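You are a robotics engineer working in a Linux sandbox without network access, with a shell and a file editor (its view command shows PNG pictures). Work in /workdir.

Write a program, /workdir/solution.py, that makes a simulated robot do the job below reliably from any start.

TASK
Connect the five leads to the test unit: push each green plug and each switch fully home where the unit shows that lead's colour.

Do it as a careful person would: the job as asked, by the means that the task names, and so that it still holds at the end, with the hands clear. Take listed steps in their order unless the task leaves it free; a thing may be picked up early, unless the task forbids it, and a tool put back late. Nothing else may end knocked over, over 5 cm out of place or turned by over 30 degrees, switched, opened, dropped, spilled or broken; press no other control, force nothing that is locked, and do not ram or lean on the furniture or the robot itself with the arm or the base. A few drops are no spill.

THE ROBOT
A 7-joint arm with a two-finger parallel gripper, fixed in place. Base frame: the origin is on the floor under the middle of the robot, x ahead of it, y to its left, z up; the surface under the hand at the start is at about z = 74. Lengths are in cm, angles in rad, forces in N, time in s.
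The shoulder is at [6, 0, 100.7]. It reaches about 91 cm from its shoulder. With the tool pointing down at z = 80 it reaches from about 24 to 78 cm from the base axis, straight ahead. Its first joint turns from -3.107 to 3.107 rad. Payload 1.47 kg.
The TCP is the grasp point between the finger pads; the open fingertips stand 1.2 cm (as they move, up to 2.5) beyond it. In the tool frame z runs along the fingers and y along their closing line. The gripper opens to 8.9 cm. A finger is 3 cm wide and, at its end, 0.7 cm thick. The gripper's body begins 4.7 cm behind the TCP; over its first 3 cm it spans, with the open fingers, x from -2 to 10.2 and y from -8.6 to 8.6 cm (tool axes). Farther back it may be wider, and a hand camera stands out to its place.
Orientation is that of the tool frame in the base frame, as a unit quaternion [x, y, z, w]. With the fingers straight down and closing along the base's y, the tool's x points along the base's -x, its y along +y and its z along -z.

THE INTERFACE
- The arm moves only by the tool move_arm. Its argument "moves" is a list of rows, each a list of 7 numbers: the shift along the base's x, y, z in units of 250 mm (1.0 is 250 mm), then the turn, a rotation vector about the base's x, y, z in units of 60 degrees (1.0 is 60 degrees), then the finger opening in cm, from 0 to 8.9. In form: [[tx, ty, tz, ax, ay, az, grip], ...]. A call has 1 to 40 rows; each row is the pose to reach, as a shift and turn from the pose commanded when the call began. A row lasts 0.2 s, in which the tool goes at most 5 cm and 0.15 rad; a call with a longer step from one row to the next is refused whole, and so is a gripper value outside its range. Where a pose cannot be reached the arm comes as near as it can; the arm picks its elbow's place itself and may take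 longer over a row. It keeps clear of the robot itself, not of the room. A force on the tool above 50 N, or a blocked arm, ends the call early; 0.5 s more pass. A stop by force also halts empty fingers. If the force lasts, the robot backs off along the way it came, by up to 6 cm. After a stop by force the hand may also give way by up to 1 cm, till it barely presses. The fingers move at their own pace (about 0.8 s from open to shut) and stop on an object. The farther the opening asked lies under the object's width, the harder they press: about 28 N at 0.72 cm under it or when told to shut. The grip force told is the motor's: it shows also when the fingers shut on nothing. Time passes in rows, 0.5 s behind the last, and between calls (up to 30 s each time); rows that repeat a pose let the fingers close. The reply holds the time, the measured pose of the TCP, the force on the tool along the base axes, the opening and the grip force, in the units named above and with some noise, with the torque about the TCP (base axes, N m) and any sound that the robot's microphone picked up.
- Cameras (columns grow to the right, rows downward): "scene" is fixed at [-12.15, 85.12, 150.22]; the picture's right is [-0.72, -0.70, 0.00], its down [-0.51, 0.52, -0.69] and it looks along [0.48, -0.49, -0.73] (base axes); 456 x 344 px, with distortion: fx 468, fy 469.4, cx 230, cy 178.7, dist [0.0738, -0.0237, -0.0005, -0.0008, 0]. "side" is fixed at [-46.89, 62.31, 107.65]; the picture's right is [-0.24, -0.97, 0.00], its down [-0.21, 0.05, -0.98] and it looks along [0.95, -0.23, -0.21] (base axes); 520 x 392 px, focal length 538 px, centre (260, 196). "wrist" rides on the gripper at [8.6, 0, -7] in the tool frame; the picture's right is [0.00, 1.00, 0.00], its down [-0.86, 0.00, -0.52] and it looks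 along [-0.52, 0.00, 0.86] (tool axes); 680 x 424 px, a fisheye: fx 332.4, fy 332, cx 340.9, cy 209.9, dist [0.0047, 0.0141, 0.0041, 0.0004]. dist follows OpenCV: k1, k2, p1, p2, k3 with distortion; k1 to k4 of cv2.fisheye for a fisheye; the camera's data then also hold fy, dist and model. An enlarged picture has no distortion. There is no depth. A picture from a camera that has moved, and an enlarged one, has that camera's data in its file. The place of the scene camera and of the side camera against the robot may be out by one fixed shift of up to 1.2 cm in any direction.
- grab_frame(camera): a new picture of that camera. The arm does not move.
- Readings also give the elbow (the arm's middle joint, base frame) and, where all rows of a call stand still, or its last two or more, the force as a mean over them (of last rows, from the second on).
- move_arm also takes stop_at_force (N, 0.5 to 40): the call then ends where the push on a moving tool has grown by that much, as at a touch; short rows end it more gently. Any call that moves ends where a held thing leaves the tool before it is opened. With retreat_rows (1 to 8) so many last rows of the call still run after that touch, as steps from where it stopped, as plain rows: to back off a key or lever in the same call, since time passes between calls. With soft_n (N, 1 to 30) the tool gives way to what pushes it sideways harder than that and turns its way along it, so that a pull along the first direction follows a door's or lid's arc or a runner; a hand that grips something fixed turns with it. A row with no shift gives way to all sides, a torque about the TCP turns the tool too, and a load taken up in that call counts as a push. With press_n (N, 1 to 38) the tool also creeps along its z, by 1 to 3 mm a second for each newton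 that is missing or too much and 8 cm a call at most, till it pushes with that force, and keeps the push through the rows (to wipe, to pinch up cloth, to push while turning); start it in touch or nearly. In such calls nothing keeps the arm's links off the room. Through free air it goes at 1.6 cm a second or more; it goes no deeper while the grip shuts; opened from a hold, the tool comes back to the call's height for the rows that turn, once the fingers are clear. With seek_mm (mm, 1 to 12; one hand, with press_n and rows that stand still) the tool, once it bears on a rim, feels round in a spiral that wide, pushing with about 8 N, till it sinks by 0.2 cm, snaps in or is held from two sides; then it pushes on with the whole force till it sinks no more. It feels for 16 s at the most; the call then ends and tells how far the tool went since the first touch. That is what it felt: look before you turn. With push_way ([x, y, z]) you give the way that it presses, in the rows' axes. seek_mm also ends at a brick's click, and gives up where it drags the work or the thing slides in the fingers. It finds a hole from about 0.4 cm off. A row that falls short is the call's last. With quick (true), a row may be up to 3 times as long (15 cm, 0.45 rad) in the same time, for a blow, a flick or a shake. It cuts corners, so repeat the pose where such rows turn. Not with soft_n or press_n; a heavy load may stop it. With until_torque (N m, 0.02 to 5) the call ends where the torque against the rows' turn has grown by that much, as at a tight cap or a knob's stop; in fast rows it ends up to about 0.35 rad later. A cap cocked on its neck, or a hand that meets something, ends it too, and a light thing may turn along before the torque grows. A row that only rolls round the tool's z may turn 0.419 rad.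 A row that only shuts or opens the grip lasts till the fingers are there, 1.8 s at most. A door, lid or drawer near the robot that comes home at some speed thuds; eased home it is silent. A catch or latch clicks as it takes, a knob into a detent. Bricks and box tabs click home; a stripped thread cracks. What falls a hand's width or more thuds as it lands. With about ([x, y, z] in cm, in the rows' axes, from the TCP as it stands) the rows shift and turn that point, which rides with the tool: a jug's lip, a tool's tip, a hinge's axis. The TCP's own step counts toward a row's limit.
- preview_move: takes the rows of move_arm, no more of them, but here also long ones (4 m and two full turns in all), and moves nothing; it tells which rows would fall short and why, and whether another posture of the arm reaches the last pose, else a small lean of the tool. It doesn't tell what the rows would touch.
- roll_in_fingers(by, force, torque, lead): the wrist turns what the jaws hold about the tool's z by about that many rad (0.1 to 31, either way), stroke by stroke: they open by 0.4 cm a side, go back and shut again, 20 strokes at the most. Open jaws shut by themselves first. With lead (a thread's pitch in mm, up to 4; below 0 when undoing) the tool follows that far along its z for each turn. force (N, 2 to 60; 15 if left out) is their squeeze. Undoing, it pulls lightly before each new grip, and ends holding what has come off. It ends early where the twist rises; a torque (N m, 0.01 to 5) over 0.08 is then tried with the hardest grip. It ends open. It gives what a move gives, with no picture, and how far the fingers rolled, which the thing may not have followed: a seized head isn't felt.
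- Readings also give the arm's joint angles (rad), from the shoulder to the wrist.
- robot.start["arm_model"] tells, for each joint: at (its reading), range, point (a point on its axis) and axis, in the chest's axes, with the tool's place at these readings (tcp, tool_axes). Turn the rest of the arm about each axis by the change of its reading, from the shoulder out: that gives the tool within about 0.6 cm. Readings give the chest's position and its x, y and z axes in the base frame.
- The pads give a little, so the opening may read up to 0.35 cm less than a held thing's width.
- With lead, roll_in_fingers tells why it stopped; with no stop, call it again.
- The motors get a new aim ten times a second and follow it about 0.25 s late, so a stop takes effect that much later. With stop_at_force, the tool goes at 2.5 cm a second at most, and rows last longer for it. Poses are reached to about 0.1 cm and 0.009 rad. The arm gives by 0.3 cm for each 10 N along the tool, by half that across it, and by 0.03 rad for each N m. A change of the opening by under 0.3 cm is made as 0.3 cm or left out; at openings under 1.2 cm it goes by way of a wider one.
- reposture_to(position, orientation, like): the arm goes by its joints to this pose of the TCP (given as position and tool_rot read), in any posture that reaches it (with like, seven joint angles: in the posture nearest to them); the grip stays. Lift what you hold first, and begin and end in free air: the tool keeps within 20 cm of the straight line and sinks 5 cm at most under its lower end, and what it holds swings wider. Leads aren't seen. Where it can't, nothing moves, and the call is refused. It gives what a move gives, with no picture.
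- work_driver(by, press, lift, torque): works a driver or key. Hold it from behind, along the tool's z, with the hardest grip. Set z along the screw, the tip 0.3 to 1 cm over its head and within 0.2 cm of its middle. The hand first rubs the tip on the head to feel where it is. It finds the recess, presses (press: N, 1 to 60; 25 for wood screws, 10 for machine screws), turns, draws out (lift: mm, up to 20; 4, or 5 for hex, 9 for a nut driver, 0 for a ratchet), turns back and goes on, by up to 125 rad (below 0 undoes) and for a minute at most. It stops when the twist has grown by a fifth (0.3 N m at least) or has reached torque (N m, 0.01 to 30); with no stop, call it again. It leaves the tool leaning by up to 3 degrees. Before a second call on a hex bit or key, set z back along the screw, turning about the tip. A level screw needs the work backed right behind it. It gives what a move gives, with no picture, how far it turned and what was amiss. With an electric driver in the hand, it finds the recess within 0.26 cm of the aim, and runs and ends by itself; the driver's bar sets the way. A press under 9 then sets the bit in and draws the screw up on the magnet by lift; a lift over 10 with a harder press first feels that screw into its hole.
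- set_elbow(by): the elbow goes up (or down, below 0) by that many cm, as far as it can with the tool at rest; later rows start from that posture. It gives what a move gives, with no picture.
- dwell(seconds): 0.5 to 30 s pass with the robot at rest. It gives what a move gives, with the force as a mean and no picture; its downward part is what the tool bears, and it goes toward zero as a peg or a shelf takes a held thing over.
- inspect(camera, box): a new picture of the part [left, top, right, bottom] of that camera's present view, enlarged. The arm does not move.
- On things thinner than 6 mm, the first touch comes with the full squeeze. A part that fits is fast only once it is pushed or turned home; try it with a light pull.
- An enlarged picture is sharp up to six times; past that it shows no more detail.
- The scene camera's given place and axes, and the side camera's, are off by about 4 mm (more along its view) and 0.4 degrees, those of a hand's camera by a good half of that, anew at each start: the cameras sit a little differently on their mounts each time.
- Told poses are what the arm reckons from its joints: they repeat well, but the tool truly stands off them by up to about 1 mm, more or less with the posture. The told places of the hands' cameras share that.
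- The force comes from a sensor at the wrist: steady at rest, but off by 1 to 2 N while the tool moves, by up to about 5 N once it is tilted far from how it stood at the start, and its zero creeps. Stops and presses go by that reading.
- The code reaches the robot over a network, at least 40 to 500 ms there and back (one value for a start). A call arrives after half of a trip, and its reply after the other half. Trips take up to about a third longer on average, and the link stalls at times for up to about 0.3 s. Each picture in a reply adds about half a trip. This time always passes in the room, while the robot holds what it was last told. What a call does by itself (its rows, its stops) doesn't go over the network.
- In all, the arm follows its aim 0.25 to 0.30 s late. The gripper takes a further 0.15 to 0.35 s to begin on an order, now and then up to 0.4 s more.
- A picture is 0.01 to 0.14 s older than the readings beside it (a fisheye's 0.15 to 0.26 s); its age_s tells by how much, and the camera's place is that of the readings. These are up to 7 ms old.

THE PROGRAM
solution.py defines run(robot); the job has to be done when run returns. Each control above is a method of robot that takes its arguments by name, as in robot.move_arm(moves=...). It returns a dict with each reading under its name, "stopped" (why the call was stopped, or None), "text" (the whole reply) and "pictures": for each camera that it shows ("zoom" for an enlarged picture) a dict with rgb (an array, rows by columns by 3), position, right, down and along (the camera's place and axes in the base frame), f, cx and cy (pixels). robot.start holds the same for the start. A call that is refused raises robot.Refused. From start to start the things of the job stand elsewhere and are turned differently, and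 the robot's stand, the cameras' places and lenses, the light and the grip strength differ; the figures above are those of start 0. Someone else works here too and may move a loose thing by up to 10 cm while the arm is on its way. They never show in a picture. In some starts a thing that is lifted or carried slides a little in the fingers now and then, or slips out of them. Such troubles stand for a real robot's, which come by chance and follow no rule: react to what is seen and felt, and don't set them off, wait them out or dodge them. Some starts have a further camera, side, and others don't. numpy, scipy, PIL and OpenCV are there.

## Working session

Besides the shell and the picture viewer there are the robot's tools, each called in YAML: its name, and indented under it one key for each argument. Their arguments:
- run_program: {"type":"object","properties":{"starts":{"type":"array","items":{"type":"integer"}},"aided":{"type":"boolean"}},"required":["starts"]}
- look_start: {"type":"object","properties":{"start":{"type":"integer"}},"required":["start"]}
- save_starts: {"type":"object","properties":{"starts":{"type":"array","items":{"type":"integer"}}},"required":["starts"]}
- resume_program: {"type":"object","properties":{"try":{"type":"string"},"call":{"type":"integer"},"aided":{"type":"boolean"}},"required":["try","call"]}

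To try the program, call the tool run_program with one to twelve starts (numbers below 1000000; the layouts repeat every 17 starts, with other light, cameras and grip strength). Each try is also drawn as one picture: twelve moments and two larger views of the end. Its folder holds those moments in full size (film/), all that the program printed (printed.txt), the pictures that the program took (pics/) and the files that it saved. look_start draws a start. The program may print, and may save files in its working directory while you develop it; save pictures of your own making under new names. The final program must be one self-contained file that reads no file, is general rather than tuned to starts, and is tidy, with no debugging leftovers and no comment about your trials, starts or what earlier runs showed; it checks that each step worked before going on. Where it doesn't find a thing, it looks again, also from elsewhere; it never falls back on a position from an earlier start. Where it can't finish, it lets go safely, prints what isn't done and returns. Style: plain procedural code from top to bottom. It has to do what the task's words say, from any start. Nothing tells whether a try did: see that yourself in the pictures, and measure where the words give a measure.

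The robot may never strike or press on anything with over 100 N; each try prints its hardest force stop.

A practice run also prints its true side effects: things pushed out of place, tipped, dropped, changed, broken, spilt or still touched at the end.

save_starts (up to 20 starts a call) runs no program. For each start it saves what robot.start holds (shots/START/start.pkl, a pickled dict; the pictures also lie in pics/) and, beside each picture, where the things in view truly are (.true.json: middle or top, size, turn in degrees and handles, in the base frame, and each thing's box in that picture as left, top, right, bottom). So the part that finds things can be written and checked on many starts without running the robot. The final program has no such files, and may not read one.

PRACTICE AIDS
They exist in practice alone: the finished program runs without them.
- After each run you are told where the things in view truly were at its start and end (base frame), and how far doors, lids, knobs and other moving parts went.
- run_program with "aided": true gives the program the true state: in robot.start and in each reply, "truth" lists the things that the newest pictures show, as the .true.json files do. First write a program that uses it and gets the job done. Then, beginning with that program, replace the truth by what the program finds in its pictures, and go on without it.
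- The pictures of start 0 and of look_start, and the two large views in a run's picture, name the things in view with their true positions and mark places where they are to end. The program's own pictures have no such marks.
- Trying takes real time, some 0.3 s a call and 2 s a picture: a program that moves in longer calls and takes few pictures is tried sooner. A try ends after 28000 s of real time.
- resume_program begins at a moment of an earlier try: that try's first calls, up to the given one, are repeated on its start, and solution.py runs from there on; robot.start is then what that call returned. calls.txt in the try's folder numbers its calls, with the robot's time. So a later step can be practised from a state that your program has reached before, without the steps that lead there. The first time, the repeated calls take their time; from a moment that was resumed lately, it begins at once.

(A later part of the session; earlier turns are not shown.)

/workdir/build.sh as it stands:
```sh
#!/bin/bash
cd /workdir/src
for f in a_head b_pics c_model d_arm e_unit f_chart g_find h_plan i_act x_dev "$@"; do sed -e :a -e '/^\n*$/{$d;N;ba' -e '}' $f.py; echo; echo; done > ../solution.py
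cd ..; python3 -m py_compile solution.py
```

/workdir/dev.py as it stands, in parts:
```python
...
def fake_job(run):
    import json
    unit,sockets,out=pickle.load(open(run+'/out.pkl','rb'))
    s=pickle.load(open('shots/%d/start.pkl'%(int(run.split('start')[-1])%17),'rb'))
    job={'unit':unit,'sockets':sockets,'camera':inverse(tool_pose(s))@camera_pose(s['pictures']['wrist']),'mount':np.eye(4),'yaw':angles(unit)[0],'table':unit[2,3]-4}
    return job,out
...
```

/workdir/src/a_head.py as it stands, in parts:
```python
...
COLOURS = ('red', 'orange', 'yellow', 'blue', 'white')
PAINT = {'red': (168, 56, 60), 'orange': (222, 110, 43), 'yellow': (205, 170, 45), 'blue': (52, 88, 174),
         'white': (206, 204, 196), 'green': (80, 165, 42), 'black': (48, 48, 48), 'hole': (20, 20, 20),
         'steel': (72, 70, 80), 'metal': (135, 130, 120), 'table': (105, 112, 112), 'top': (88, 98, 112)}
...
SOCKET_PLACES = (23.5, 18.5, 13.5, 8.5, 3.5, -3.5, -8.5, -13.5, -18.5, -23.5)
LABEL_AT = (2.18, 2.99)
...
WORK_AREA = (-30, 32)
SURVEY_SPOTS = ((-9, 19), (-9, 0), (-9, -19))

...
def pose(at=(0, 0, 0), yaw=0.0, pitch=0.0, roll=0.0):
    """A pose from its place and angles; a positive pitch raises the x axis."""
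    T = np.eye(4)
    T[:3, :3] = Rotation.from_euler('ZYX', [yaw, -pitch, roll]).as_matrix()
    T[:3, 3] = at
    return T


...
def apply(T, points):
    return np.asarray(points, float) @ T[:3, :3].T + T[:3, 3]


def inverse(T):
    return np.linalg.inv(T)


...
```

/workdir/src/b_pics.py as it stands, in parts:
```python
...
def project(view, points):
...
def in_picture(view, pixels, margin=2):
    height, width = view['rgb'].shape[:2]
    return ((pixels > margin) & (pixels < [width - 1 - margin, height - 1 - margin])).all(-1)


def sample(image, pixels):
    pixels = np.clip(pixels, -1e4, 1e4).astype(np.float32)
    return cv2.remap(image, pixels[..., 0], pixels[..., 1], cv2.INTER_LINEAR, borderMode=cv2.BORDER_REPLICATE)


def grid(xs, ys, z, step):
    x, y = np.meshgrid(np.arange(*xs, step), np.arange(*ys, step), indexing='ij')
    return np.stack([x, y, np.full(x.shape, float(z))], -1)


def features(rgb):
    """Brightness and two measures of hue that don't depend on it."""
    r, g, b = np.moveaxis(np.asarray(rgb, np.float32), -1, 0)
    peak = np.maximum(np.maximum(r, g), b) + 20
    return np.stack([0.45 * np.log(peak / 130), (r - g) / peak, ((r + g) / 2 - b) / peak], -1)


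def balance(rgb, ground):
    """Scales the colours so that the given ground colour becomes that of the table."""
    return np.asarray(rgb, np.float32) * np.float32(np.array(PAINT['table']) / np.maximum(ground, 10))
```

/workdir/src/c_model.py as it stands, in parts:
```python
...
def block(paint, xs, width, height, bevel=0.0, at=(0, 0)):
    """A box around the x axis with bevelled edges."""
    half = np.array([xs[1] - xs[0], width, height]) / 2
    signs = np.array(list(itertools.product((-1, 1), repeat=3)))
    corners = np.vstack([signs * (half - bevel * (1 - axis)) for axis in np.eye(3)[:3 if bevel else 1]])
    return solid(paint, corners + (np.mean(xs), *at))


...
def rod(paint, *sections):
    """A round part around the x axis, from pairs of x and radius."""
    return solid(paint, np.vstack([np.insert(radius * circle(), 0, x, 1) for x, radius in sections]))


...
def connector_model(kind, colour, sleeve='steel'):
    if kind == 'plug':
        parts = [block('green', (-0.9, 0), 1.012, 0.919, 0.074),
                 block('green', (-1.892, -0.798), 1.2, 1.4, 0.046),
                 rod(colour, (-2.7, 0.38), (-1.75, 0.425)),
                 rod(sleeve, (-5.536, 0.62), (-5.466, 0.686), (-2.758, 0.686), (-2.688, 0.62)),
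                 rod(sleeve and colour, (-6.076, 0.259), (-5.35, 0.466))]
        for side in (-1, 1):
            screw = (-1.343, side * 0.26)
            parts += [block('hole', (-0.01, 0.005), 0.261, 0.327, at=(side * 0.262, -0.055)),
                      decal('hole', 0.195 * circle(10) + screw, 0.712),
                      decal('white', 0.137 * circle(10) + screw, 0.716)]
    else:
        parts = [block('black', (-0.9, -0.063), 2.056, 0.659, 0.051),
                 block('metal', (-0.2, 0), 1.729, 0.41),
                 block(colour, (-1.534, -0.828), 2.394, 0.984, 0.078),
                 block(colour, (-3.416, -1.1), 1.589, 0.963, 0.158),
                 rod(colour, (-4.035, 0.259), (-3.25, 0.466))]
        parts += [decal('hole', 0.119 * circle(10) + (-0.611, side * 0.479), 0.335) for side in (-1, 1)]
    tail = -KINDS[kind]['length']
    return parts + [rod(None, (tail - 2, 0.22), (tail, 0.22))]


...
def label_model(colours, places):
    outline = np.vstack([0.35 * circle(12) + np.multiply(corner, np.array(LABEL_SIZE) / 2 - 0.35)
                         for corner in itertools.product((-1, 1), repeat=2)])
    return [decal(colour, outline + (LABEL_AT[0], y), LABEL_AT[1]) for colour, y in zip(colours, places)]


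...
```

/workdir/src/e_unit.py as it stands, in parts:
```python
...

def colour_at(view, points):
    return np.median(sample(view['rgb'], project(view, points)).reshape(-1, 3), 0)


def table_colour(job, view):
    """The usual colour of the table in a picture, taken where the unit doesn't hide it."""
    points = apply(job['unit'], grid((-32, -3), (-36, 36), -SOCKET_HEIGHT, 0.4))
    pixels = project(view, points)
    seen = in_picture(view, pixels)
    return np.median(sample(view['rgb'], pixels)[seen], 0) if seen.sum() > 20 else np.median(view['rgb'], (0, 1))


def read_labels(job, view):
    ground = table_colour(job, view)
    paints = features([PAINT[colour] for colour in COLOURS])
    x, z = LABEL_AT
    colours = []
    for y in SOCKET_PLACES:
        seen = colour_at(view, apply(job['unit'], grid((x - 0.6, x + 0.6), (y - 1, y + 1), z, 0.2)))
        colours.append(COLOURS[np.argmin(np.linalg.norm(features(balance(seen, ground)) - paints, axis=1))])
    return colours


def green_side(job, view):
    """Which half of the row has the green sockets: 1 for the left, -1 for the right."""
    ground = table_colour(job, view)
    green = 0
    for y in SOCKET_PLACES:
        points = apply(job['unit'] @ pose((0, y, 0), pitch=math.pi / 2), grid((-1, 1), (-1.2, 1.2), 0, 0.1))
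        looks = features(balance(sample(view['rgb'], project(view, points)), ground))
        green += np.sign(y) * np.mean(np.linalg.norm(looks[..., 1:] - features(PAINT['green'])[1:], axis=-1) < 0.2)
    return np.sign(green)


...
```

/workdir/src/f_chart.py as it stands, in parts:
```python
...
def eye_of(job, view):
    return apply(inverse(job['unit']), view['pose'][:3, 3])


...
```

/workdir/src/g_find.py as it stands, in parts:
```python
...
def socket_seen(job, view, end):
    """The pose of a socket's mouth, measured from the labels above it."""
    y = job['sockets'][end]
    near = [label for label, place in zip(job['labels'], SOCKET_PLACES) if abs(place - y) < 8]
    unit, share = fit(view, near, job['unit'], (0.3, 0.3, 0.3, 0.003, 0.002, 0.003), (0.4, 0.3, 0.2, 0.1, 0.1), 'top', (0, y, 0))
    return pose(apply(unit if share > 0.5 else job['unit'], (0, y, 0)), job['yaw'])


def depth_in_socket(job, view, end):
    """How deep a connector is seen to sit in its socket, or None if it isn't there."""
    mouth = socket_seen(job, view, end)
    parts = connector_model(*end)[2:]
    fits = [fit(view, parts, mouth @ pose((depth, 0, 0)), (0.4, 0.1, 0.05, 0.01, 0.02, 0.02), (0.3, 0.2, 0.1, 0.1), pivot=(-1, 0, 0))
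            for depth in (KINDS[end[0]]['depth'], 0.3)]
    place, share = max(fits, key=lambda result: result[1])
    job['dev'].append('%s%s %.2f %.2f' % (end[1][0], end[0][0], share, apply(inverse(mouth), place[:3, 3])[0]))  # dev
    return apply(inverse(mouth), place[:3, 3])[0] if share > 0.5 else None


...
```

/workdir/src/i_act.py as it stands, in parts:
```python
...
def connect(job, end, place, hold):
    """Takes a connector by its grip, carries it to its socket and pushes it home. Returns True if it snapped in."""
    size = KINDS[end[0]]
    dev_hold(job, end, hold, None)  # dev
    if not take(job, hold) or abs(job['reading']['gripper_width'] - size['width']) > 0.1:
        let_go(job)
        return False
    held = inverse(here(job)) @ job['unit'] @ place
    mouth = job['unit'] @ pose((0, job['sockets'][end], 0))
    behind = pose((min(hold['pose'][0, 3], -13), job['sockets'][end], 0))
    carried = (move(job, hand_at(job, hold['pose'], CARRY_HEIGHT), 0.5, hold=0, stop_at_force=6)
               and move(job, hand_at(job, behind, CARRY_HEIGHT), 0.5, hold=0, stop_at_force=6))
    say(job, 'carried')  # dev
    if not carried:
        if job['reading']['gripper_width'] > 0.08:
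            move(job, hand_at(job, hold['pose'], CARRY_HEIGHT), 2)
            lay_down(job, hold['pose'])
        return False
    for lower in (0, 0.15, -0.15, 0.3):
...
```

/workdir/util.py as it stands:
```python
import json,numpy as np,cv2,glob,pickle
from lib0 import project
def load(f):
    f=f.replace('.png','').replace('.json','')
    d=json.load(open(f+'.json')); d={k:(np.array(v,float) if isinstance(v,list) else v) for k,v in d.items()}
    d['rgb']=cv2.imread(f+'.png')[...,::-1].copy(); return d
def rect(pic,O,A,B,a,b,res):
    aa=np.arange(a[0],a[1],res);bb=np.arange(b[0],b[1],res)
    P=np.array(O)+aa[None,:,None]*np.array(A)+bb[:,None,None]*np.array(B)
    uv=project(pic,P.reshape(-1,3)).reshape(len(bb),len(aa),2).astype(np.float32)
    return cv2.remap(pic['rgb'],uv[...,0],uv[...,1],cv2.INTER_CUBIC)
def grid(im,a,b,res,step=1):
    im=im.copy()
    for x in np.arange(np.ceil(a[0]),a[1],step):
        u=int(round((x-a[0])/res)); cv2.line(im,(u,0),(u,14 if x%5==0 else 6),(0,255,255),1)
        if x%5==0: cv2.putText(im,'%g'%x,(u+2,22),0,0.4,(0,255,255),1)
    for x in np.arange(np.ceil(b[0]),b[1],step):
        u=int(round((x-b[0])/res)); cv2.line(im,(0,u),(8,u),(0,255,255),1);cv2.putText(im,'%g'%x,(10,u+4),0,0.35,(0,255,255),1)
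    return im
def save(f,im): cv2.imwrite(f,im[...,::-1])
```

```bash
cd /workdir; cat > t_c.py <<'E'
exec(open('dev.py').read())
ims=[]
for run,k in (('runs/012_start2',10),('runs/012_start6',10)):
    job,out=fake_job(run)
    job.update({'labels':label_model([c for (k,c) in job['sockets']],SOCKET_PLACES)})
    M=[o for o in out if o[0]=='mosaic'][k]
    eyes=np.array([eye_of(job,v) for v in M[1]])
    row=[]
    for end,y in job['sockets'].items():
        v=M[1][np.argmin(np.linalg.norm(eyes-(-5,y,0),axis=1))]
        c=project(v,apply(job['unit'],(-2,y,0))).astype(int)
        im=cv2.resize(v['rgb'],None,fx=3,fy=3,interpolation=cv2.INTER_CUBIC)
        row.append(cv2.copyMakeBorder(im,300,300,300,300,0)[3*c[1]+300-200:3*c[1]+300+200,3*c[0]+300-160:3*c[0]+300+160])
    ims+= [np.hstack(row[:5]),np.hstack(row[5:])]
cv2.imwrite('tmp/a.png',np.vstack(ims)[...,::-1])
E
python3 t_c.py
```

```text
(no output)
```

View /workdir/tmp/a.png

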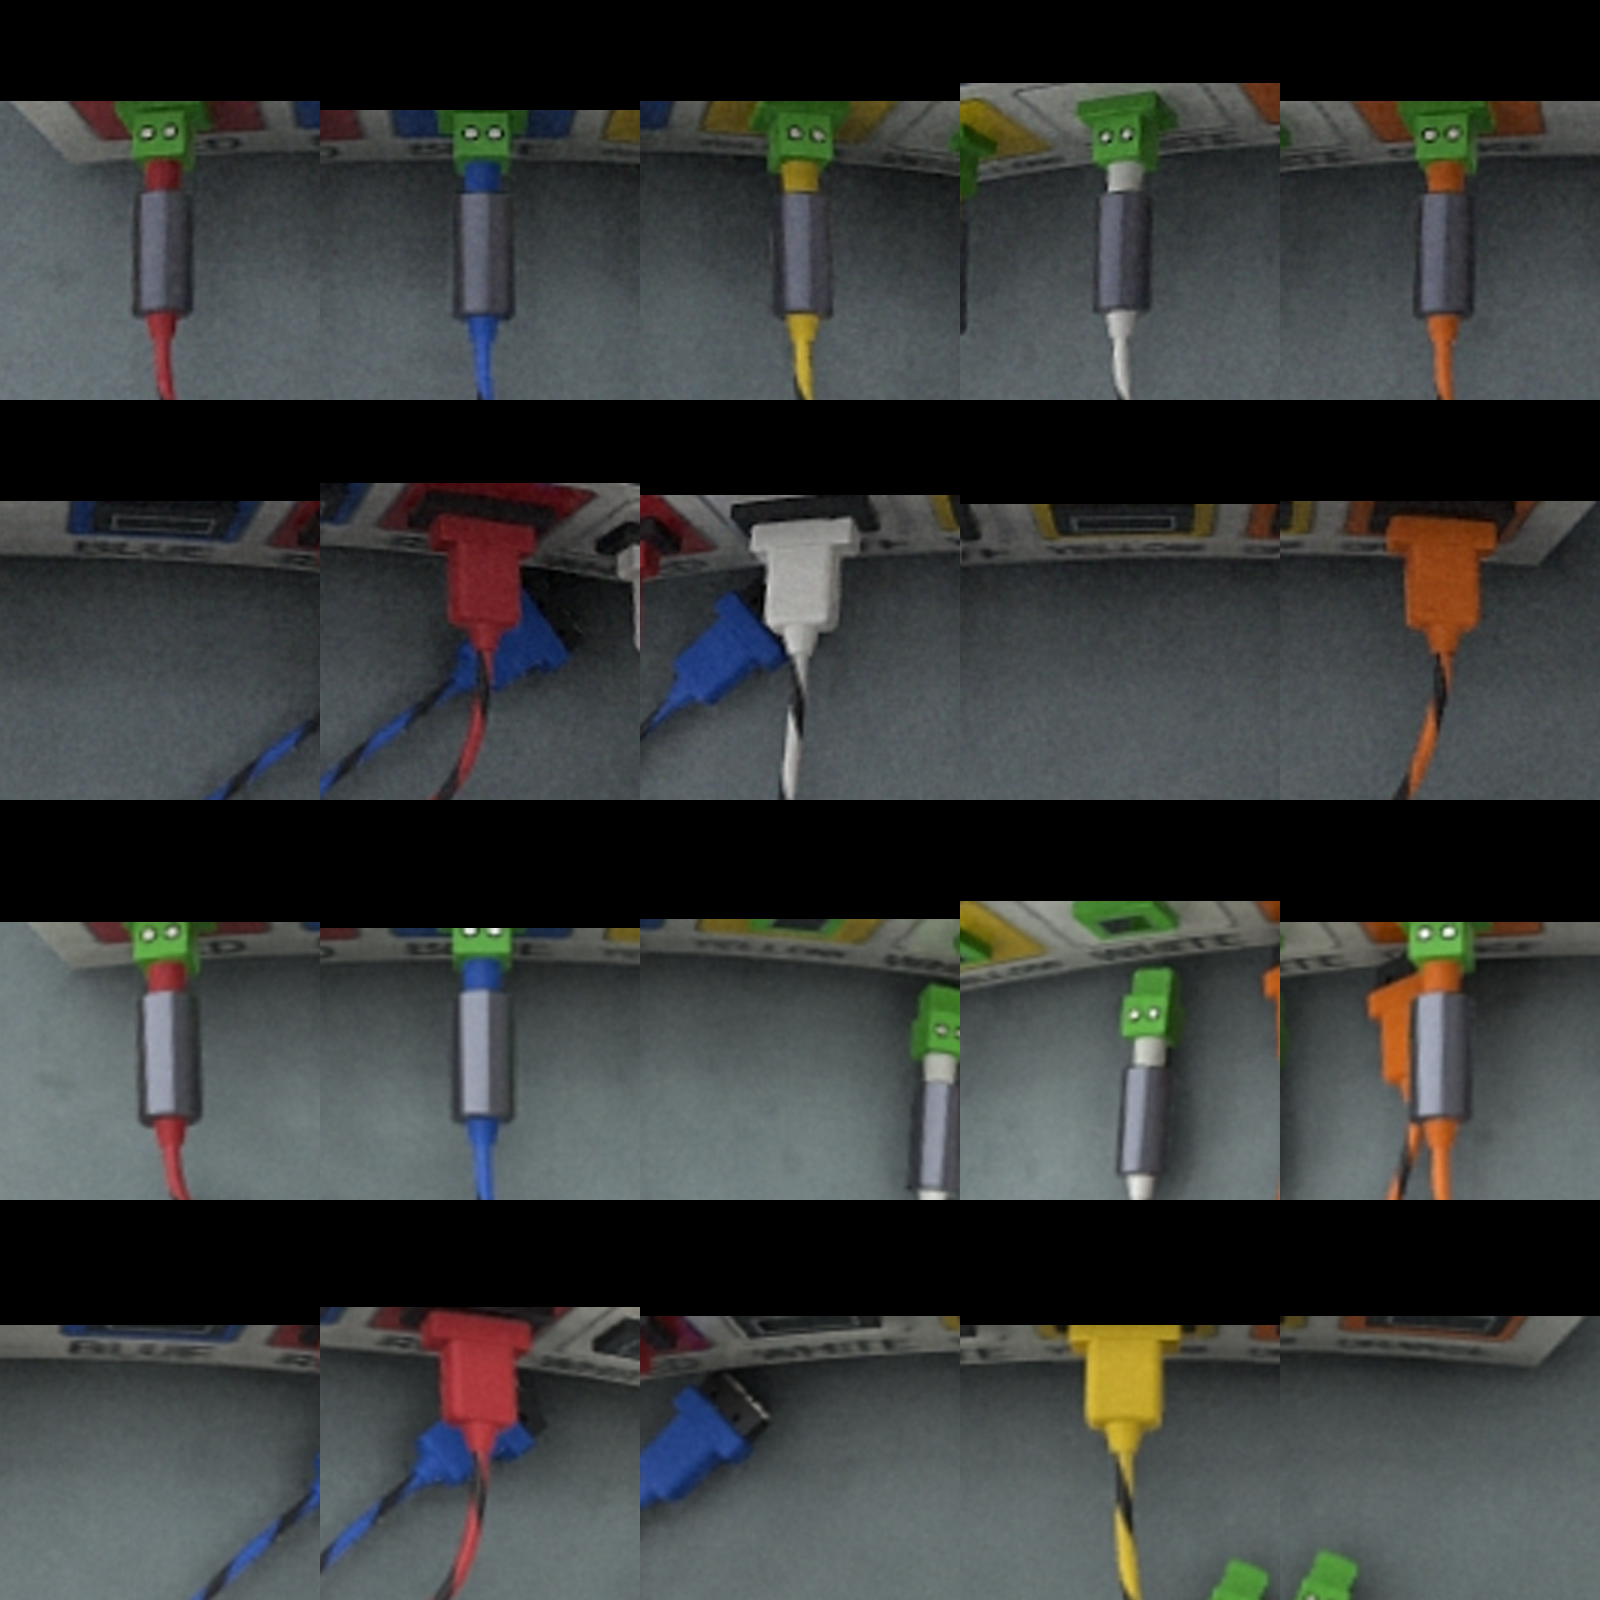

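```bash
cd /workdir; python3 - <<'E'
p='/workdir/src/c_model.py'
s=open(p).read()
s=s.replace("rod(sleeve and colour, (-6.076","rod(colour, (-6.076")
open(p,'w').write(s)
p='/workdir/src/g_find.py'
s=open(p).read()
s=s.replace("""    mouth = socket_seen(job, view, end)
    parts = connector_model(*end)[2:]
""","""    mouth = job['unit'] @ pose((0, job['sockets'][end], 0))
    parts = connector_model(*end, sleeve=None) + [block(None, (0, 1), 4, 2)]
""")
open(p,'w').write(s)
p='/workdir/src/a_head.py'
s=open(p).read()
s=s.replace("((-9, 19), (-9, 0), (-9, -19))","((-6.5, 19), (-6.5, 0), (-6.5, -19))")
open(p,'w').write(s)
E
cat > t_c.py <<'E'
exec(open('dev.py').read())
for run in ('runs/012_start6','runs/012_start2'):
    job,out=fake_job(run)
    for k,M in enumerate([o for o in out if o[0]=='mosaic']):
        if k not in (0,4,8,10): continue
        eyes=np.array([eye_of(job,v) for v in M[1]]); job['dev']=[]
        for end,y in job['sockets'].items():
            depth_in_socket(job,M[1][np.argmin(np.linalg.norm(eyes-(-5,y,0),axis=1))],end)
        print(' | '.join(job['dev']))
E
python3 t_c.py; ./build.sh
```

```text
rp 0.03 0.63 | bp 0.04 0.21 | yp 0.04 0.32 | wp 0.05 0.74 | op 0.06 0.60 | bs 0.01 0.84 | rs 0.17 0.45 | ws 0.22 0.38 | ys 0.00 0.68 | os 0.01 0.42
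rp 0.56 0.78 | bp 0.78 0.79 | yp 0.05 0.73 | wp 0.07 0.73 | op 0.92 0.74 | bs 0.02 0.82 | rs 0.17 0.42 | ws 0.25 0.38 | ys 0.00 0.70 | os 0.92 0.84
rp 0.63 0.74 | bp 0.80 0.82 | yp 0.07 0.31 | wp 0.14 0.30 | op 0.78 0.76 | bs 0.02 0.89 | rs 0.99 0.84 | ws 0.26 0.39 | ys 0.02 0.71 | os 0.99 0.83
rp 0.61 0.76 | bp 0.76 0.84 | yp 0.05 0.33 | wp 0.09 0.34 | op 0.61 0.75 | bs 0.00 0.79 | rs 0.99 0.83 | ws 0.28 0.40 | ys 0.88 0.84 | os 0.09 0.45
rp 0.07 0.78 | bp 0.04 0.79 | yp 0.08 0.33 | wp 0.07 0.39 | op 0.07 0.74 | bs 0.24 0.43 | rs 0.23 0.44 | ws 0.28 0.39 | ys 0.19 0.44 | os 0.25 0.43
rp 0.46 0.83 | bp 0.54 0.83 | yp 0.06 0.77 | wp 0.07 0.33 | op 0.46 0.79 | bs 0.12 0.35 | rs 0.23 0.45 | ws 0.27 0.38 | ys 0.21 0.44 | os 0.99 0.84
rp 0.42 0.83 | bp 0.52 0.82 | yp 0.04 0.75 | wp 0.48 0.81 | op 0.48 0.80 | bs 0.28 0.49 | rs 0.76 0.85 | ws 0.79 0.79 | ys 0.24 0.43 | os 0.98 0.82
rp 0.42 0.82 | bp 0.51 0.81 | yp 0.52 0.81 | wp 0.43 0.81 | op 0.55 0.80 | bs 0.06 0.37 | rs 0.74 0.84 | ws 0.78 0.79 | ys 0.24 0.42 | os 0.96 0.82
```

```bash
cd /workdir; python3 - <<'E'
p='/workdir/src/g_find.py'
s=open(p).read()
s=s.replace("""    job['dev'].append('%s%s %.2f %.2f' % (end[1][0], end[0][0], share, apply(inverse(mouth), place[:3, 3])[0]))  # dev
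    return apply(inverse(mouth), place[:3, 3])[0] if share > 0.5 else None
""","""    marks = (((-2.5, -2.1), 0.4), ((-5.9, -5.6), 0.35)) if end[0] == 'plug' else (((-2.2, -1.2), 0.48), ((-3.2, -2.4), 0.48))
    coloured = all(paint_at(job, view, apply(place, grid(xs, (-0.15, 0.16), z, 0.1)), COLOURS + ('table', 'black')) == end[1]
                   for xs, z in marks)
    job['dev'].append('%s%s %.2f %d' % (end[1][0], end[0][0], share, coloured))  # dev
    return apply(inverse(mouth), place[:3, 3])[0] if coloured and share > 0.25 else None
""")
open(p,'w').write(s)
p='/workdir/src/e_unit.py'
s=open(p).read()
i=s.index("def read_labels"); j=s.index("def green_side")
s=s[:i]+'''def paint_at(job, view, points, names):
    """Which of some paints a picture shows at some points."""
    seen = np.median(sample(view['rgb'], project(view, points)).reshape(-1, 3), 0)
    gaps = features(balance(seen, table_colour(job, view))) - features([PAINT[name] for name in names])
    return names[np.argmin(np.linalg.norm(gaps, axis=1))]


def read_labels(job, view):
    x, z = LABEL_AT
    return [paint_at(job, view, apply(job['unit'], grid((x - 0.6, x + 0.6), (y - 1, y + 1), z, 0.2)), COLOURS)
            for y in SOCKET_PLACES]


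'''+s[j:]
i=s.index("def colour_at"); j=s.index("def table_colour")
s=s[:i]+s[j:]
open(p,'w').write(s)
E
python3 t_c.py; ./build.sh
```

```text
rp 0.03 0 | bp 0.04 0 | yp 0.04 0 | wp 0.05 0 | op 0.06 0 | bs 0.01 0 | rs 0.17 0 | ws 0.22 0 | ys 0.00 0 | os 0.01 0
rp 0.56 1 | bp 0.78 1 | yp 0.05 0 | wp 0.07 0 | op 0.92 1 | bs 0.02 0 | rs 0.17 0 | ws 0.25 0 | ys 0.00 0 | os 0.92 1
rp 0.63 1 | bp 0.80 1 | yp 0.07 0 | wp 0.14 0 | op 0.78 1 | bs 0.02 0 | rs 0.99 1 | ws 0.26 0 | ys 0.02 0 | os 0.99 1
rp 0.61 1 | bp 0.76 1 | yp 0.05 0 | wp 0.09 0 | op 0.61 1 | bs 0.00 0 | rs 0.99 1 | ws 0.28 0 | ys 0.88 1 | os 0.09 0
rp 0.07 0 | bp 0.04 0 | yp 0.08 0 | wp 0.07 0 | op 0.07 0 | bs 0.24 0 | rs 0.23 0 | ws 0.28 0 | ys 0.19 0 | os 0.25 0
rp 0.46 1 | bp 0.54 1 | yp 0.06 0 | wp 0.07 0 | op 0.46 1 | bs 0.12 0 | rs 0.23 0 | ws 0.27 0 | ys 0.21 0 | os 0.99 1
rp 0.42 1 | bp 0.52 1 | yp 0.04 0 | wp 0.48 1 | op 0.48 1 | bs 0.28 0 | rs 0.76 1 | ws 0.79 1 | ys 0.24 0 | os 0.98 1
rp 0.42 1 | bp 0.51 1 | yp 0.52 1 | wp 0.43 1 | op 0.55 1 | bs 0.06 0 | rs 0.74 1 | ws 0.78 1 | ys 0.24 0 | os 0.96 1
```

run_program:
  starts: [23,19]

```text
start 23: the program crashed; ended at 0 s after 1 calls; force stops 0; side effects: none; picture: runs/013_start23/film.png
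truly, at the start (base frame, cm): white test lead middle [31.7, 23.2, 74.3]; white lead plug middle [44.1, 24.2, 74.7], turned -97.0 degrees; white lead switch middle [44.5, 19.1, 74.5], turned -97.0 degrees; red test lead middle [37.2, 14.1, 74.3]; red lead plug middle [49.5, 12.4, 74.7], turned -110.0 degrees; red lead switch middle [48.8, 7.3, 74.5], turned -110.0 degrees; orange test lead middle [33.5, 1.9, 74.3]; orange lead plug middle [45.9, 2.5, 74.7], turned -99.0 degrees; orange lead switch middle [46.2, -2.6, 74.5], turned -99.0 degrees; blue test lead middle [34.4, -14.5, 74.3]; blue lead plug middle [45.3, -8.4, 74.7], turned -73.0 degrees; blue lead switch middle [47.8, -12.9, 74.5], turned -73.0 degrees; yellow test lead middle [34.7, -24.5, 74.3]; yellow lead plug middle [46.9, -21.6, 74.7], turned -89.0 degrees; yellow lead switch middle [48.0, -26.6, 74.5], turned -89.0 degrees
truly, at the end (base frame, cm): white test lead middle [31.7, 23.2, 74.3]; white lead plug middle [44.1, 24.2, 74.7], turned -97.0 degrees; white lead switch middle [44.5, 19.1, 74.5], turned -97.0 degrees; red test lead middle [37.2, 14.1, 74.3]; red lead plug middle [49.5, 12.4, 74.7], turned -110.0 degrees; red lead switch middle [48.8, 7.3, 74.5], turned -110.0 degrees; orange test lead middle [33.5, 1.9, 74.3]; orange lead plug middle [45.9, 2.5, 74.7], turned -99.0 degrees; orange lead switch middle [46.2, -2.6, 74.5], turned -99.0 degrees; blue test lead middle [34.4, -14.5, 74.3]; blue lead plug middle [45.3, -8.4, 74.7], turned -73.0 degrees; blue lead switch middle [47.8, -12.9, 74.5], turned -73.0 degrees; yellow test lead middle [34.7, -24.5, 74.3]; yellow lead plug middle [46.9, -21.6, 74.7], turned -89.0 degrees; yellow lead switch middle [48.0, -26.6, 74.5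], turned -89.0 degrees
Traceback (most recent call last):
  File "solution.py", line 1065, in run
    if not survey_unit(job):
           ~~~~~~~~~~~^^^^^
  File "solution.py", line 505, in survey_unit
    go_over(job, hand_for_view(job, apply(job['unit'], (-7, 0, 0)), 26, yaw, 0.4))
    ~~~~~~~^^^^^^^^^^^^^^^^^^^^^^^^^^^^^^^^^^^^^^^^^^^^^^^^^^^^^^^^^^^^^^^^^^^^^^^
  File "solution.py", line 433, in go_over
    job['reading'] = job['robot'].reposture_to(position=[float(v) for v in target[:3, 3]],
                     ~~~~~~~~~~~~~~~~~~~~~~~~~^^^^^^^^^^^^^^^^^^^^^^^^^^^^^^^^^^^^^^^^^^^^
  File "solution.py", line 1102, in call
    r = getattr(robot, name)(**k); DEV['calls'] = DEV.get('calls', 0) + 1
Refused: it found no way there; nothing moved

start 19: the program ran to its end; ended at 1096 s after 682 calls; force stops 0; side effects: none; picture: runs/013_start19/film.png
truly, at the start (base frame, cm): white test lead middle [11.9, 48.7, 74.3]; white lead plug middle [21.4, 56.7, 74.7], turned -62.0 degrees; white lead switch middle [24.7, 52.8, 74.5], turned -62.0 degrees; red test lead middle [30.5, 46.6, 74.3]; red lead plug middle [33.0, 58.8, 74.7], turned -24.0 degrees; red lead switch middle [38.1, 57.8, 74.5], turned -24.0 degrees; orange test lead middle [33.1, 35.8, 74.3]; orange lead plug middle [37.5, 47.4, 74.7], turned -33.0 degrees; orange lead switch middle [42.3, 45.6, 74.5], turned -33.0 degrees; blue test lead middle [41.1, 27.0, 74.3]; blue lead plug middle [44.9, 38.8, 74.7], turned -30.0 degrees; blue lead switch middle [49.8, 37.3, 74.5], turned -30.0 degrees; yellow test lead middle [48.9, 19.1, 74.3]; yellow lead plug middle [53.7, 30.6, 74.7], turned -35.0 degrees; yellow lead switch middle [58.4, 28.7, 74.5], turned -35.0 degrees
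truly, at the end (base frame, cm): white test lead middle [41.0, 41.2, 76.2]; white lead plug middle [39.9, 57.4, 77.9], turned -42.0 degrees; white lead switch middle [56.1, 42.7, 78.0], turned -47.0 degrees; red test lead middle [34.3, 50.6, 76.5]; red lead plug middle [29.3, 68.1, 78.0], turned -44.0 degrees; red lead switch middle [52.6, 46.2, 78.0], turned -45.0 degrees; orange test lead middle [44.6, 39.8, 76.0]; orange lead plug middle [43.4, 53.9, 78.0], turned -44.0 degrees; orange lead switch middle [63.1, 35.7, 78.0], turned -49.0 degrees; blue test lead middle [34.5, 47.7, 75.8]; blue lead plug middle [32.9, 64.4, 78.0], turned -41.0 degrees; blue lead switch middle [49.1, 49.8, 78.0], turned -45.0 degrees; yellow test lead middle [41.5, 43.6, 76.5]; yellow lead plug middle [36.3, 61.0, 78.0], turned -44.0 degrees; yellow lead switch middle [59.7, 39.2, 78.0], turned -45.0 degrees; yellow tray middle [17.0, 77.1, 75.2], turned -45.0 degrees
.20 0 | os 0.60 1
    loose Ys(-10 -25 15° 0.73) Rs(-26 4 -83° 0.52) Yp(-12 -21 22° 0.74)
   Rs score 1.0 share 1.0 [-26.68   4.13  -3.48] [-86.98   0.7   -0.1 ]
    CONNECT call 573 behind 3.25 clutter 0.0
    down 939.8 [-26.63   4.24  -1.28] F [-0.2, -0.1, 0.5] w 2.6 
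    grip 941.8 [-26.63   4.24  -1.28] F [-0.3, 0.3, 0.9] w 1.61 
    carried 950.9 [-26.85  -8.43   4.9 ] F [-0.1, 0.7, 0.5] w 1.61 
    held 0.94 [ 0.03 -0.07 -0.15] [-1.14 -0.49  0.05]
    push (-0.39|0 0 0) (-0.12|0 -0 0) (0.00|-1 0 -1) (0.14|-5 0 1) (0.20|-8 0 2) (0.27|-11 0 2) (0.46|-13 -1 3) (0.72|-9 -0 0 S) (0.77|-13 0 3)
#22 call 607 t 980 in: Rp 0.84 Bp 0.79 Wp 0.78 Op 0.80 Bs 0.69 Rs 0.80 Ws 0.75 Os 0.71 | lost: []
    seat rp 0.28 1 | bp 0.33 1 | yp 0.04 0 | wp 0.47 1 | op 0.40 1 | bs 0.53 1 | rs 0.60 1 | ws 0.55 1 | ys 0.19 0 | os 0.50 1
    loose Ys(-10 -25 22° 0.73) Yp(-12 -21 22° 0.74)
   Yp score 0.99 share 0.98 [-12.14 -20.59  -3.31] [23.8   0.06  0.6 ]
    CONNECT call 610 behind 3.6 clutter 0.0
    down 995.7 [-12.34 -20.6   -1.39] F [-0.1, 0.3, 0.4] w 2.55 
    grip 997.7 [-12.34 -20.59  -1.37] F [-0.7, 0.3, 0.5] w 1.43 
    carried 1015.2 [-13.12  13.54   4.97] F [-0.3, 0.2, 0.3] w 1.41 
    held 1.0 [-0.05  0.06 -0.11] [-0.11 -0.27 -0.9 ]
    push (-0.36|0 0 0) (-0.11|0 0 0) (-0.00|-2 -0 1) (0.11|-6 -1 2) (0.12|-8 -1 3) (0.17|-12 -2 4) (0.28|-16 -1 3) (0.33|-19 -2 4) (0.61|-16 -1 3) (0.75|-17 -1 2 S) (0.76|-23 -2 4)
#23 call 647 t 1046 in: Rp 0.83 Bp 0.79 Yp 0.80 Wp 0.76 Op 0.80 Bs 0.85 Rs 0.81 Ws 0.78 Os 0.74 | lost: []
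    seat rp 0.32 1 | bp 0.29 1 | yp 0.49 1 | wp 0.39 1 | op 0.33 1 | bs 0.64 1 | rs 0.64 1 | ws 0.68 1 | ys 0.20 0 | os 0.58 1
    loose Ys(-13 -16 -68° 0.74)
   Ys score 1.0 share 0.99 [-13.45 -15.66  -3.46] [-64.85   0.15  -0.05]
    CONNECT call 650 behind 3.25 clutter 0.0
    down 1059.9 [-13.48 -15.52  -1.34] F [-0.4, 0.7, 0.7] w 2.55 
    grip 1061.9 [-13.48 -15.52  -1.33] F [-0.5, 0.5, 0.8] w 1.61 
    carried 1067.8 [-13.55 -18.46   4.98] F [-0.8, 0.5, 0.2] w 1.61 
    held 0.91 [-0.06 -0.05 -0.15] [-0.53  0.03  0.04]
    push (-0.37|0 0 0) (-0.16|-0 -0 0) (0.03|-3 -0 1) (0.09|-5 0 2) (0.20|-10 0 4) (0.28|-11 1 3) (0.41|-14 1 4) (0.41|-17 1 5) (0.81|-13 -0 1 S) (0.83|-18 0 4)
#24 call 682 t 1096 in: Rp 0.85 Bp 0.82 Yp 0.83 Wp 0.79 Op 0.82 Bs 0.70 Rs 0.82 Ws 0.78 Ys 0.77 Os 0.74 | lost: []
    seat rp 0.31 1 | bp 0.26 1 | yp 0.57 1 | wp 0.38 1 | op 0.45 1 | bs 0.51 1 | rs 0.72 1 | ws 0.58 1 | ys 0.52 1 | os 0.46 1
    loose 
not home: []
```

```bash
cd /workdir; grep -v "seat \|loose \|push \|held\|carried" runs/013_start19/printed.txt | cut -c1-130 | grep -v "^    down\|^    laid" | sed 's/in: .*|//' | head -120
cat > t_r.py <<'E'
exec(open('dev.py').read())
def mosaic_img(unit,views,z=-3.5,step=0.1,xs=(-38,3),ys=(-38,38)):
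    G=grid(xs,ys,z,step)[::-1,::-1]; P=apply(unit,G)
    best=np.full(G.shape[:2],1e9); im=np.zeros(G.shape[:2]+(3,),np.uint8)
    for v in views:
        px=project(v,P); d=np.linalg.norm(P-v['pose'][:3,3],axis=-1); d[~in_picture(v,px)]=1e9
        m=d<best; im[m]=sample(v['rgb'],px)[m]; best[m]=d[m]
    return im
run=sys.argv[1]; sel=[int(a) for a in sys.argv[2:]]
job,out=pickle.load(open(run+'/out.pkl','rb'))
N=len(sel) or max(o[1] for o in out); cols=4 if N>9 else 3 if N>4 else 2; step=76/(1800/cols)
px=lambda p:np.round(np.stack([(38-p[...,1])/step,(3-p[...,0])/step],-1)).astype(np.int32)
ims=[]
for o in out:
    if sel and o[1] not in sel: continue
    if o[0]=='survey':
        im=mosaic_img(job['unit'],o[2],step=step); ims.append(im); cv2.putText(im,str(o[1]),(4,im.shape[0]-6),0,0.6,(255,255,0),2)
    if o[0]=='hold':
        _,n,end,hold,goal,_,cable=o
        for P,c in ((hold['pose'],(255,0,255)),(goal,(0,255,255))):
            if P is not None:
                w=hold['opening']/2+0.7; cv2.polylines(im,[px(apply(P,[(-1.5,-w,0),(1.5,-w,0),(2.2,0,0),(1.5,w,0),(-1.5,w,0)]))],True,c,1,cv2.LINE_AA)
while len(ims)%cols: ims.append(ims[0]*0)
cv2.imwrite('tmp/a.png',np.vstack([np.hstack(ims[i:i+cols]) for i in range(0,len(ims),cols)])[...,::-1])
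E
python3 t_r.py runs/013_start19
```

```text
unit [47.62 53.18 78.09] 45.05 1.0 ['red', 'blue', 'yellow', 'white', 'orange', 'blue', 'red', 'white', 'yellow', 'orange'] 1.0 [ 
#1 call 12 t 15  lost: []
   Os score 0.98 share 0.99 [-10.15  -1.87  -3.45] [12.29 -0.12 -0.15]
    CONNECT call 15 behind 3.25 clutter 0.0
    grip 33.0 [-10.25  -1.92  -1.37] F [0.3, 0.3, 0.6] w 1.61 
#2 call 51 t 74  lost: []
   Op score 1.0 share 0.99 [-11.48   1.68  -3.31] [59.55  0.09 -0.11]
    CONNECT call 54 behind 3.6 clutter 0.0
    grip 91.8 [-11.55   1.54  -1.26] F [0.2, 0.4, 1.1] w 1.41 
#3 call 88 t 124  lost: []
   Bp score 1.0 share 0.98 [-12.42  -8.41  -3.34] [15.02  0.13  0.03]
    CONNECT call 91 behind 3.6 clutter 0.0
    grip 139.5 [-12.61  -8.37  -1.33] F [0.1, -0.2, 0.1] w 1.41 
#4 call 108 t 166  lost: []
   Bp score 1.0 share 0.99 [-12.28  -8.41  -3.32] [ 8.59  0.11 -0.01]
    CONNECT call 111 behind 3.6 clutter 0.0
    grip 182.4 [-12.4   -8.3   -1.34] F [0.0, 0.1, 0.8] w 1.41 
#5 call 129 t 208  lost: []
   Bp score 0.97 share 1.0 [-12.12  -8.26  -3.31] [-3.15  0.1  -0.08]
    CONNECT call 132 behind 3.6 clutter 0.0
    grip 227.0 [-12.19  -8.16  -1.32] F [0.0, 0.3, 0.8] w 1.41 
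#6 call 151 t 253  lost: []
   Bp score 1.0 share 0.99 [-12.15  -8.14  -3.31] [-5.11  0.13 -0.04]
    DRAW call 154 behind 10.1 clutter 0.0 to [-29.9   -3.28] -18.95
    touch 270.9 [-18.66  -7.06  -1.33] F [0.7, -0.2, 2.6] w 1.52 6: the force on the tool changed by as m
    grip 272.9 [-18.67  -7.04  -1.35] F [-0.6, 0.0, 2.2] w 0.0 
#7 call 170 t 283  lost: []
   Bp score 0.95 share 0.95 [-12.34  -9.41  -3.32] [-15.13   0.19   0.35]
    DRAW call 173 behind 9.1 clutter 0.0 to [-28.71  -3.3 ] -22.05
    touch 300.5 [-17.65  -7.63  -1.49] F [-0.1, -0.4, 0.9] w 1.47 5: the force on the tool changed by as m
    grip 302.8 [-17.64  -7.62  -1.49] F [0.1, -0.4, 0.5] w 0.29 
    drawn 309.2 [-28.72  -3.14   0.23] F [0.2, -0.2, 0.5] w 0.29 
#8 call 192 t 322  lost: []
   Bp score 0.97 share 0.99 [-22.21  -5.02  -3.34] [-11.36   0.16  -0.42]
    CONNECT call 195 behind 3.6 clutter 0.0
    grip 337.7 [-22.35  -4.86  -1.36] F [0.3, -0.1, 0.7] w 1.41 
#9 call 229 t 382  lost: []
   Bs score 0.98 share 1.0 [-21.27  -6.11  -3.51] [-57.75   0.73   0.01]
    CONNECT call 232 behind 3.25 clutter 0.0
    grip 399.3 [-21.27  -5.92  -1.35] F [-0.4, 0.0, 1.0] w 1.61 
#10 call 265 t 432  lost: []
   Ws score 0.98 share 0.94 [-17.43  16.2   -3.47] [-16.8    0.95  -0.01]
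    CONNECT call 268 behind 3.25 clutter 0.03
    grip 448.7 [-17.53  16.39  -1.37] F [0.1, -0.1, 1.2] w 1.61 
#11 call 323 t 514  lost: []
   Wp score 0.93 share 1.0 [-16.45  19.52  -3.33] [62.65  0.04 -0.42]
    CONNECT call 326 behind 3.6 clutter 0.0
    grip 531.4 [-16.6   19.47  -1.32] F [0.3, -0.4, 1.1] w 1.41 
#12 call 363 t 571  lost: []
   Rs score 0.96 share 0.89 [-4.46  9.53 -3.5 ] [20.73  0.35 -0.76]
    DRAW call 366 behind 20.25 clutter 0.25 to [-24.77  -3.64] 52.99
    touch 587.9 [-20.1    2.81  -1.35] F [-0.1, 0.1, 2.8] w 1.47 5: the force on the tool changed by as m
    grip 589.9 [-20.13   2.79  -1.36] F [0.4, 0.0, 1.3] w 0.09 
    drawn 595.2 [-24.95  -3.71   0.27] F [0.0, 0.2, 1.2] w 0.09 
#13 call 385 t 608  lost: []
   Rs score 0.88 share 0.83 [-11.6    6.56  -3.47] [25.62  0.09 -0.33]
    DRAW call 388 behind 17.25 clutter 0.0 to [-29.58 -20.4 ] 70.13
    touch 624.3 [-22.91  -1.68  -1.33] F [-0.9, 0.3, 2.9] w 1.52 4: the force on the tool changed by as m
    grip 626.7 [-22.9   -1.68  -1.33] F [0.2, 0.3, 1.0] w 0.09 
    drawn 636.5 [-29.72 -20.54   0.24] F [-0.3, 0.8, 1.1] w 0.09 
#14 call 407 t 650  lost: []
   Rp score 0.89 share 0.88 [-17.61   2.78  -3.33] [59.07  0.35 -0.52]
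    DRAW call 410 behind 17.6 clutter 0.0 to [-22.89 -13.52] 101.51
    touch 666.7 [-23.85  -9.7   -1.5 ] F [0.4, 0.1, 1.3] w 1.52 5: the force on the tool changed by as m
    grip 668.7 [-23.85  -9.7   -1.5 ] F [0.5, 0.2, 1.2] w 0.33 
    drawn 672.5 [-22.94 -13.69   0.2 ] F [0.1, 0.3, 1.0] w 0.29 
#15 call 429 t 686  lost: []
   Rp score 0.79 share 0.89 [-17.5    2.75  -3.34] [57.73  0.29 -0.43]
    DRAW call 432 behind 17.6 clutter 0.0 to [-20.58 -13.59] 114.98
    touch 703.7 [-22.39 -10.06  -1.47] F [-0.1, 0.6, 1.6] w 1.47 5: the force on the tool changed by as m
    grip 706.0 [-22.39 -10.06  -1.47] F [0.0, 0.2, 1.1] w 0.29 
    drawn 709.8 [-20.52 -13.83   0.28] F [0.1, -0.3, 0.9] w 0.29 
#16 call 451 t 724  lost: []
   Rp score 0.8 share 0.88 [-17.38   2.55  -3.34] [57.5   0.41 -0.15]
    DRAW call 454 behind 13.1 clutter 0.0 to [-30.19 -19.47] 59.7
    touch 739.6 [-22.25  -5.79  -1.48] F [0.0, 0.3, 1.4] w 1.52 6: the force on the tool changed by as m
    grip 741.6 [-22.25  -5.79  -1.48] F [0.2, 0.1, 1.1] w 0.24 
    drawn 747.0 [-26.46 -13.06  -0.06] F [0.5, 4.3, 1.4] w 0.24 16: the force on the tool changed by as 
#17 call 471 t 760  lost: []
   Rp score 0.98 share 0.96 [-18.64  -5.45  -2.97] [41.2  -1.59  2.  ]
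    DRAW call 474 behind 12.1 clutter 0.0 to [-26.69 -11.95] -9.22
    touch 776.4 [-22.86 -12.72  -1.48] F [0.1, -0.2, 1.4] w 1.47 6: the force on the tool changed by as m
    grip 778.4 [-22.86 -12.72  -1.48] F [0.3, -0.1, 0.8] w 0.33 
    drawn 783.3 [-26.84 -11.91   0.32] F [0.2, -0.2, 0.6] w 0.33 
#18 call 492 t 795  lost: []
   Rp score 0.98 share 0.97 [-18.6   -5.49  -2.94] [41.27 -1.85  1.74]
    DRAW call 495 behind 5.6 clutter 0.0 to [-30.06  -7.8 ] 5.75
    grip 811.3 [-20.26  -6.88  -1.37] F [0.2, -0.1, 0.5] w 1.41 
    drawn 815.5 [-25.43  -7.86   0.05] F [1.4, 3.0, 0.5] w 1.41 10: the force on the tool changed by as 
#19 call 511 t 828  lost: []
   Rp score 0.91 share 0.95 [-22.56  -6.56  -3.29] [25.27  0.3  -0.2 ]
    DRAW call 514 behind 4.1 clutter 0.0 to [-28.63  -4.67] -20.57
    grip 846.8 [-23.18  -6.79  -1.37] F [-0.1, 0.3, 0.7] w 1.41 
    drawn 848.4 [-23.93  -7.17  -0.49] F [1.2, 3.7, 0.7] w 1.41 5: the force on the tool changed by as m
#20 call 531 t 860  lost: []
   Rp score 0.93 share 0.94 [-22.6   -6.59  -3.29] [26.33  0.07 -0.12]
    CONNECT call 534 behind 3.6 clutter 0.02
    grip 878.0 [-22.77  -6.54  -1.38] F [2.0, 1.0, 0.6] w 1.41 
#21 call 570 t 924  lost: []
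   Rs score 1.0 share 1.0 [-26.68   4.13  -3.48] [-86.98   0.7   -0.1 ]
    CONNECT call 573 behind 3.25 clutter 0.0
    grip 941.8 [-26.63   4.24  -1.28] F [-0.3, 0.3, 0.9] w 1.61 
#22 call 607 t 980  lost: []
   Yp score 0.99 share 0.98 [-12.14 -20.59  -3.31] [23.8   0.06  0.6 ]
    CONNECT call 610 behind 3.6 clutter 0.0
    grip 997.7 [-12.34 -20.59  -1.37] F [-0.7, 0.3, 0.5] w 1.43 
#23 call 647 t 1046  lost: []
   Ys score 1.0 share 0.99 [-13.45 -15.66  -3.46] [-64.85   0.15  -0.05]
    CONNECT call 650 behind 3.25 clutter 0.0
    grip 1061.9 [-13.48 -15.52  -1.33] F [-0.5, 0.5, 0.8] w 1.61 
#24 call 682 t 1096  lost: []
not home: []
```

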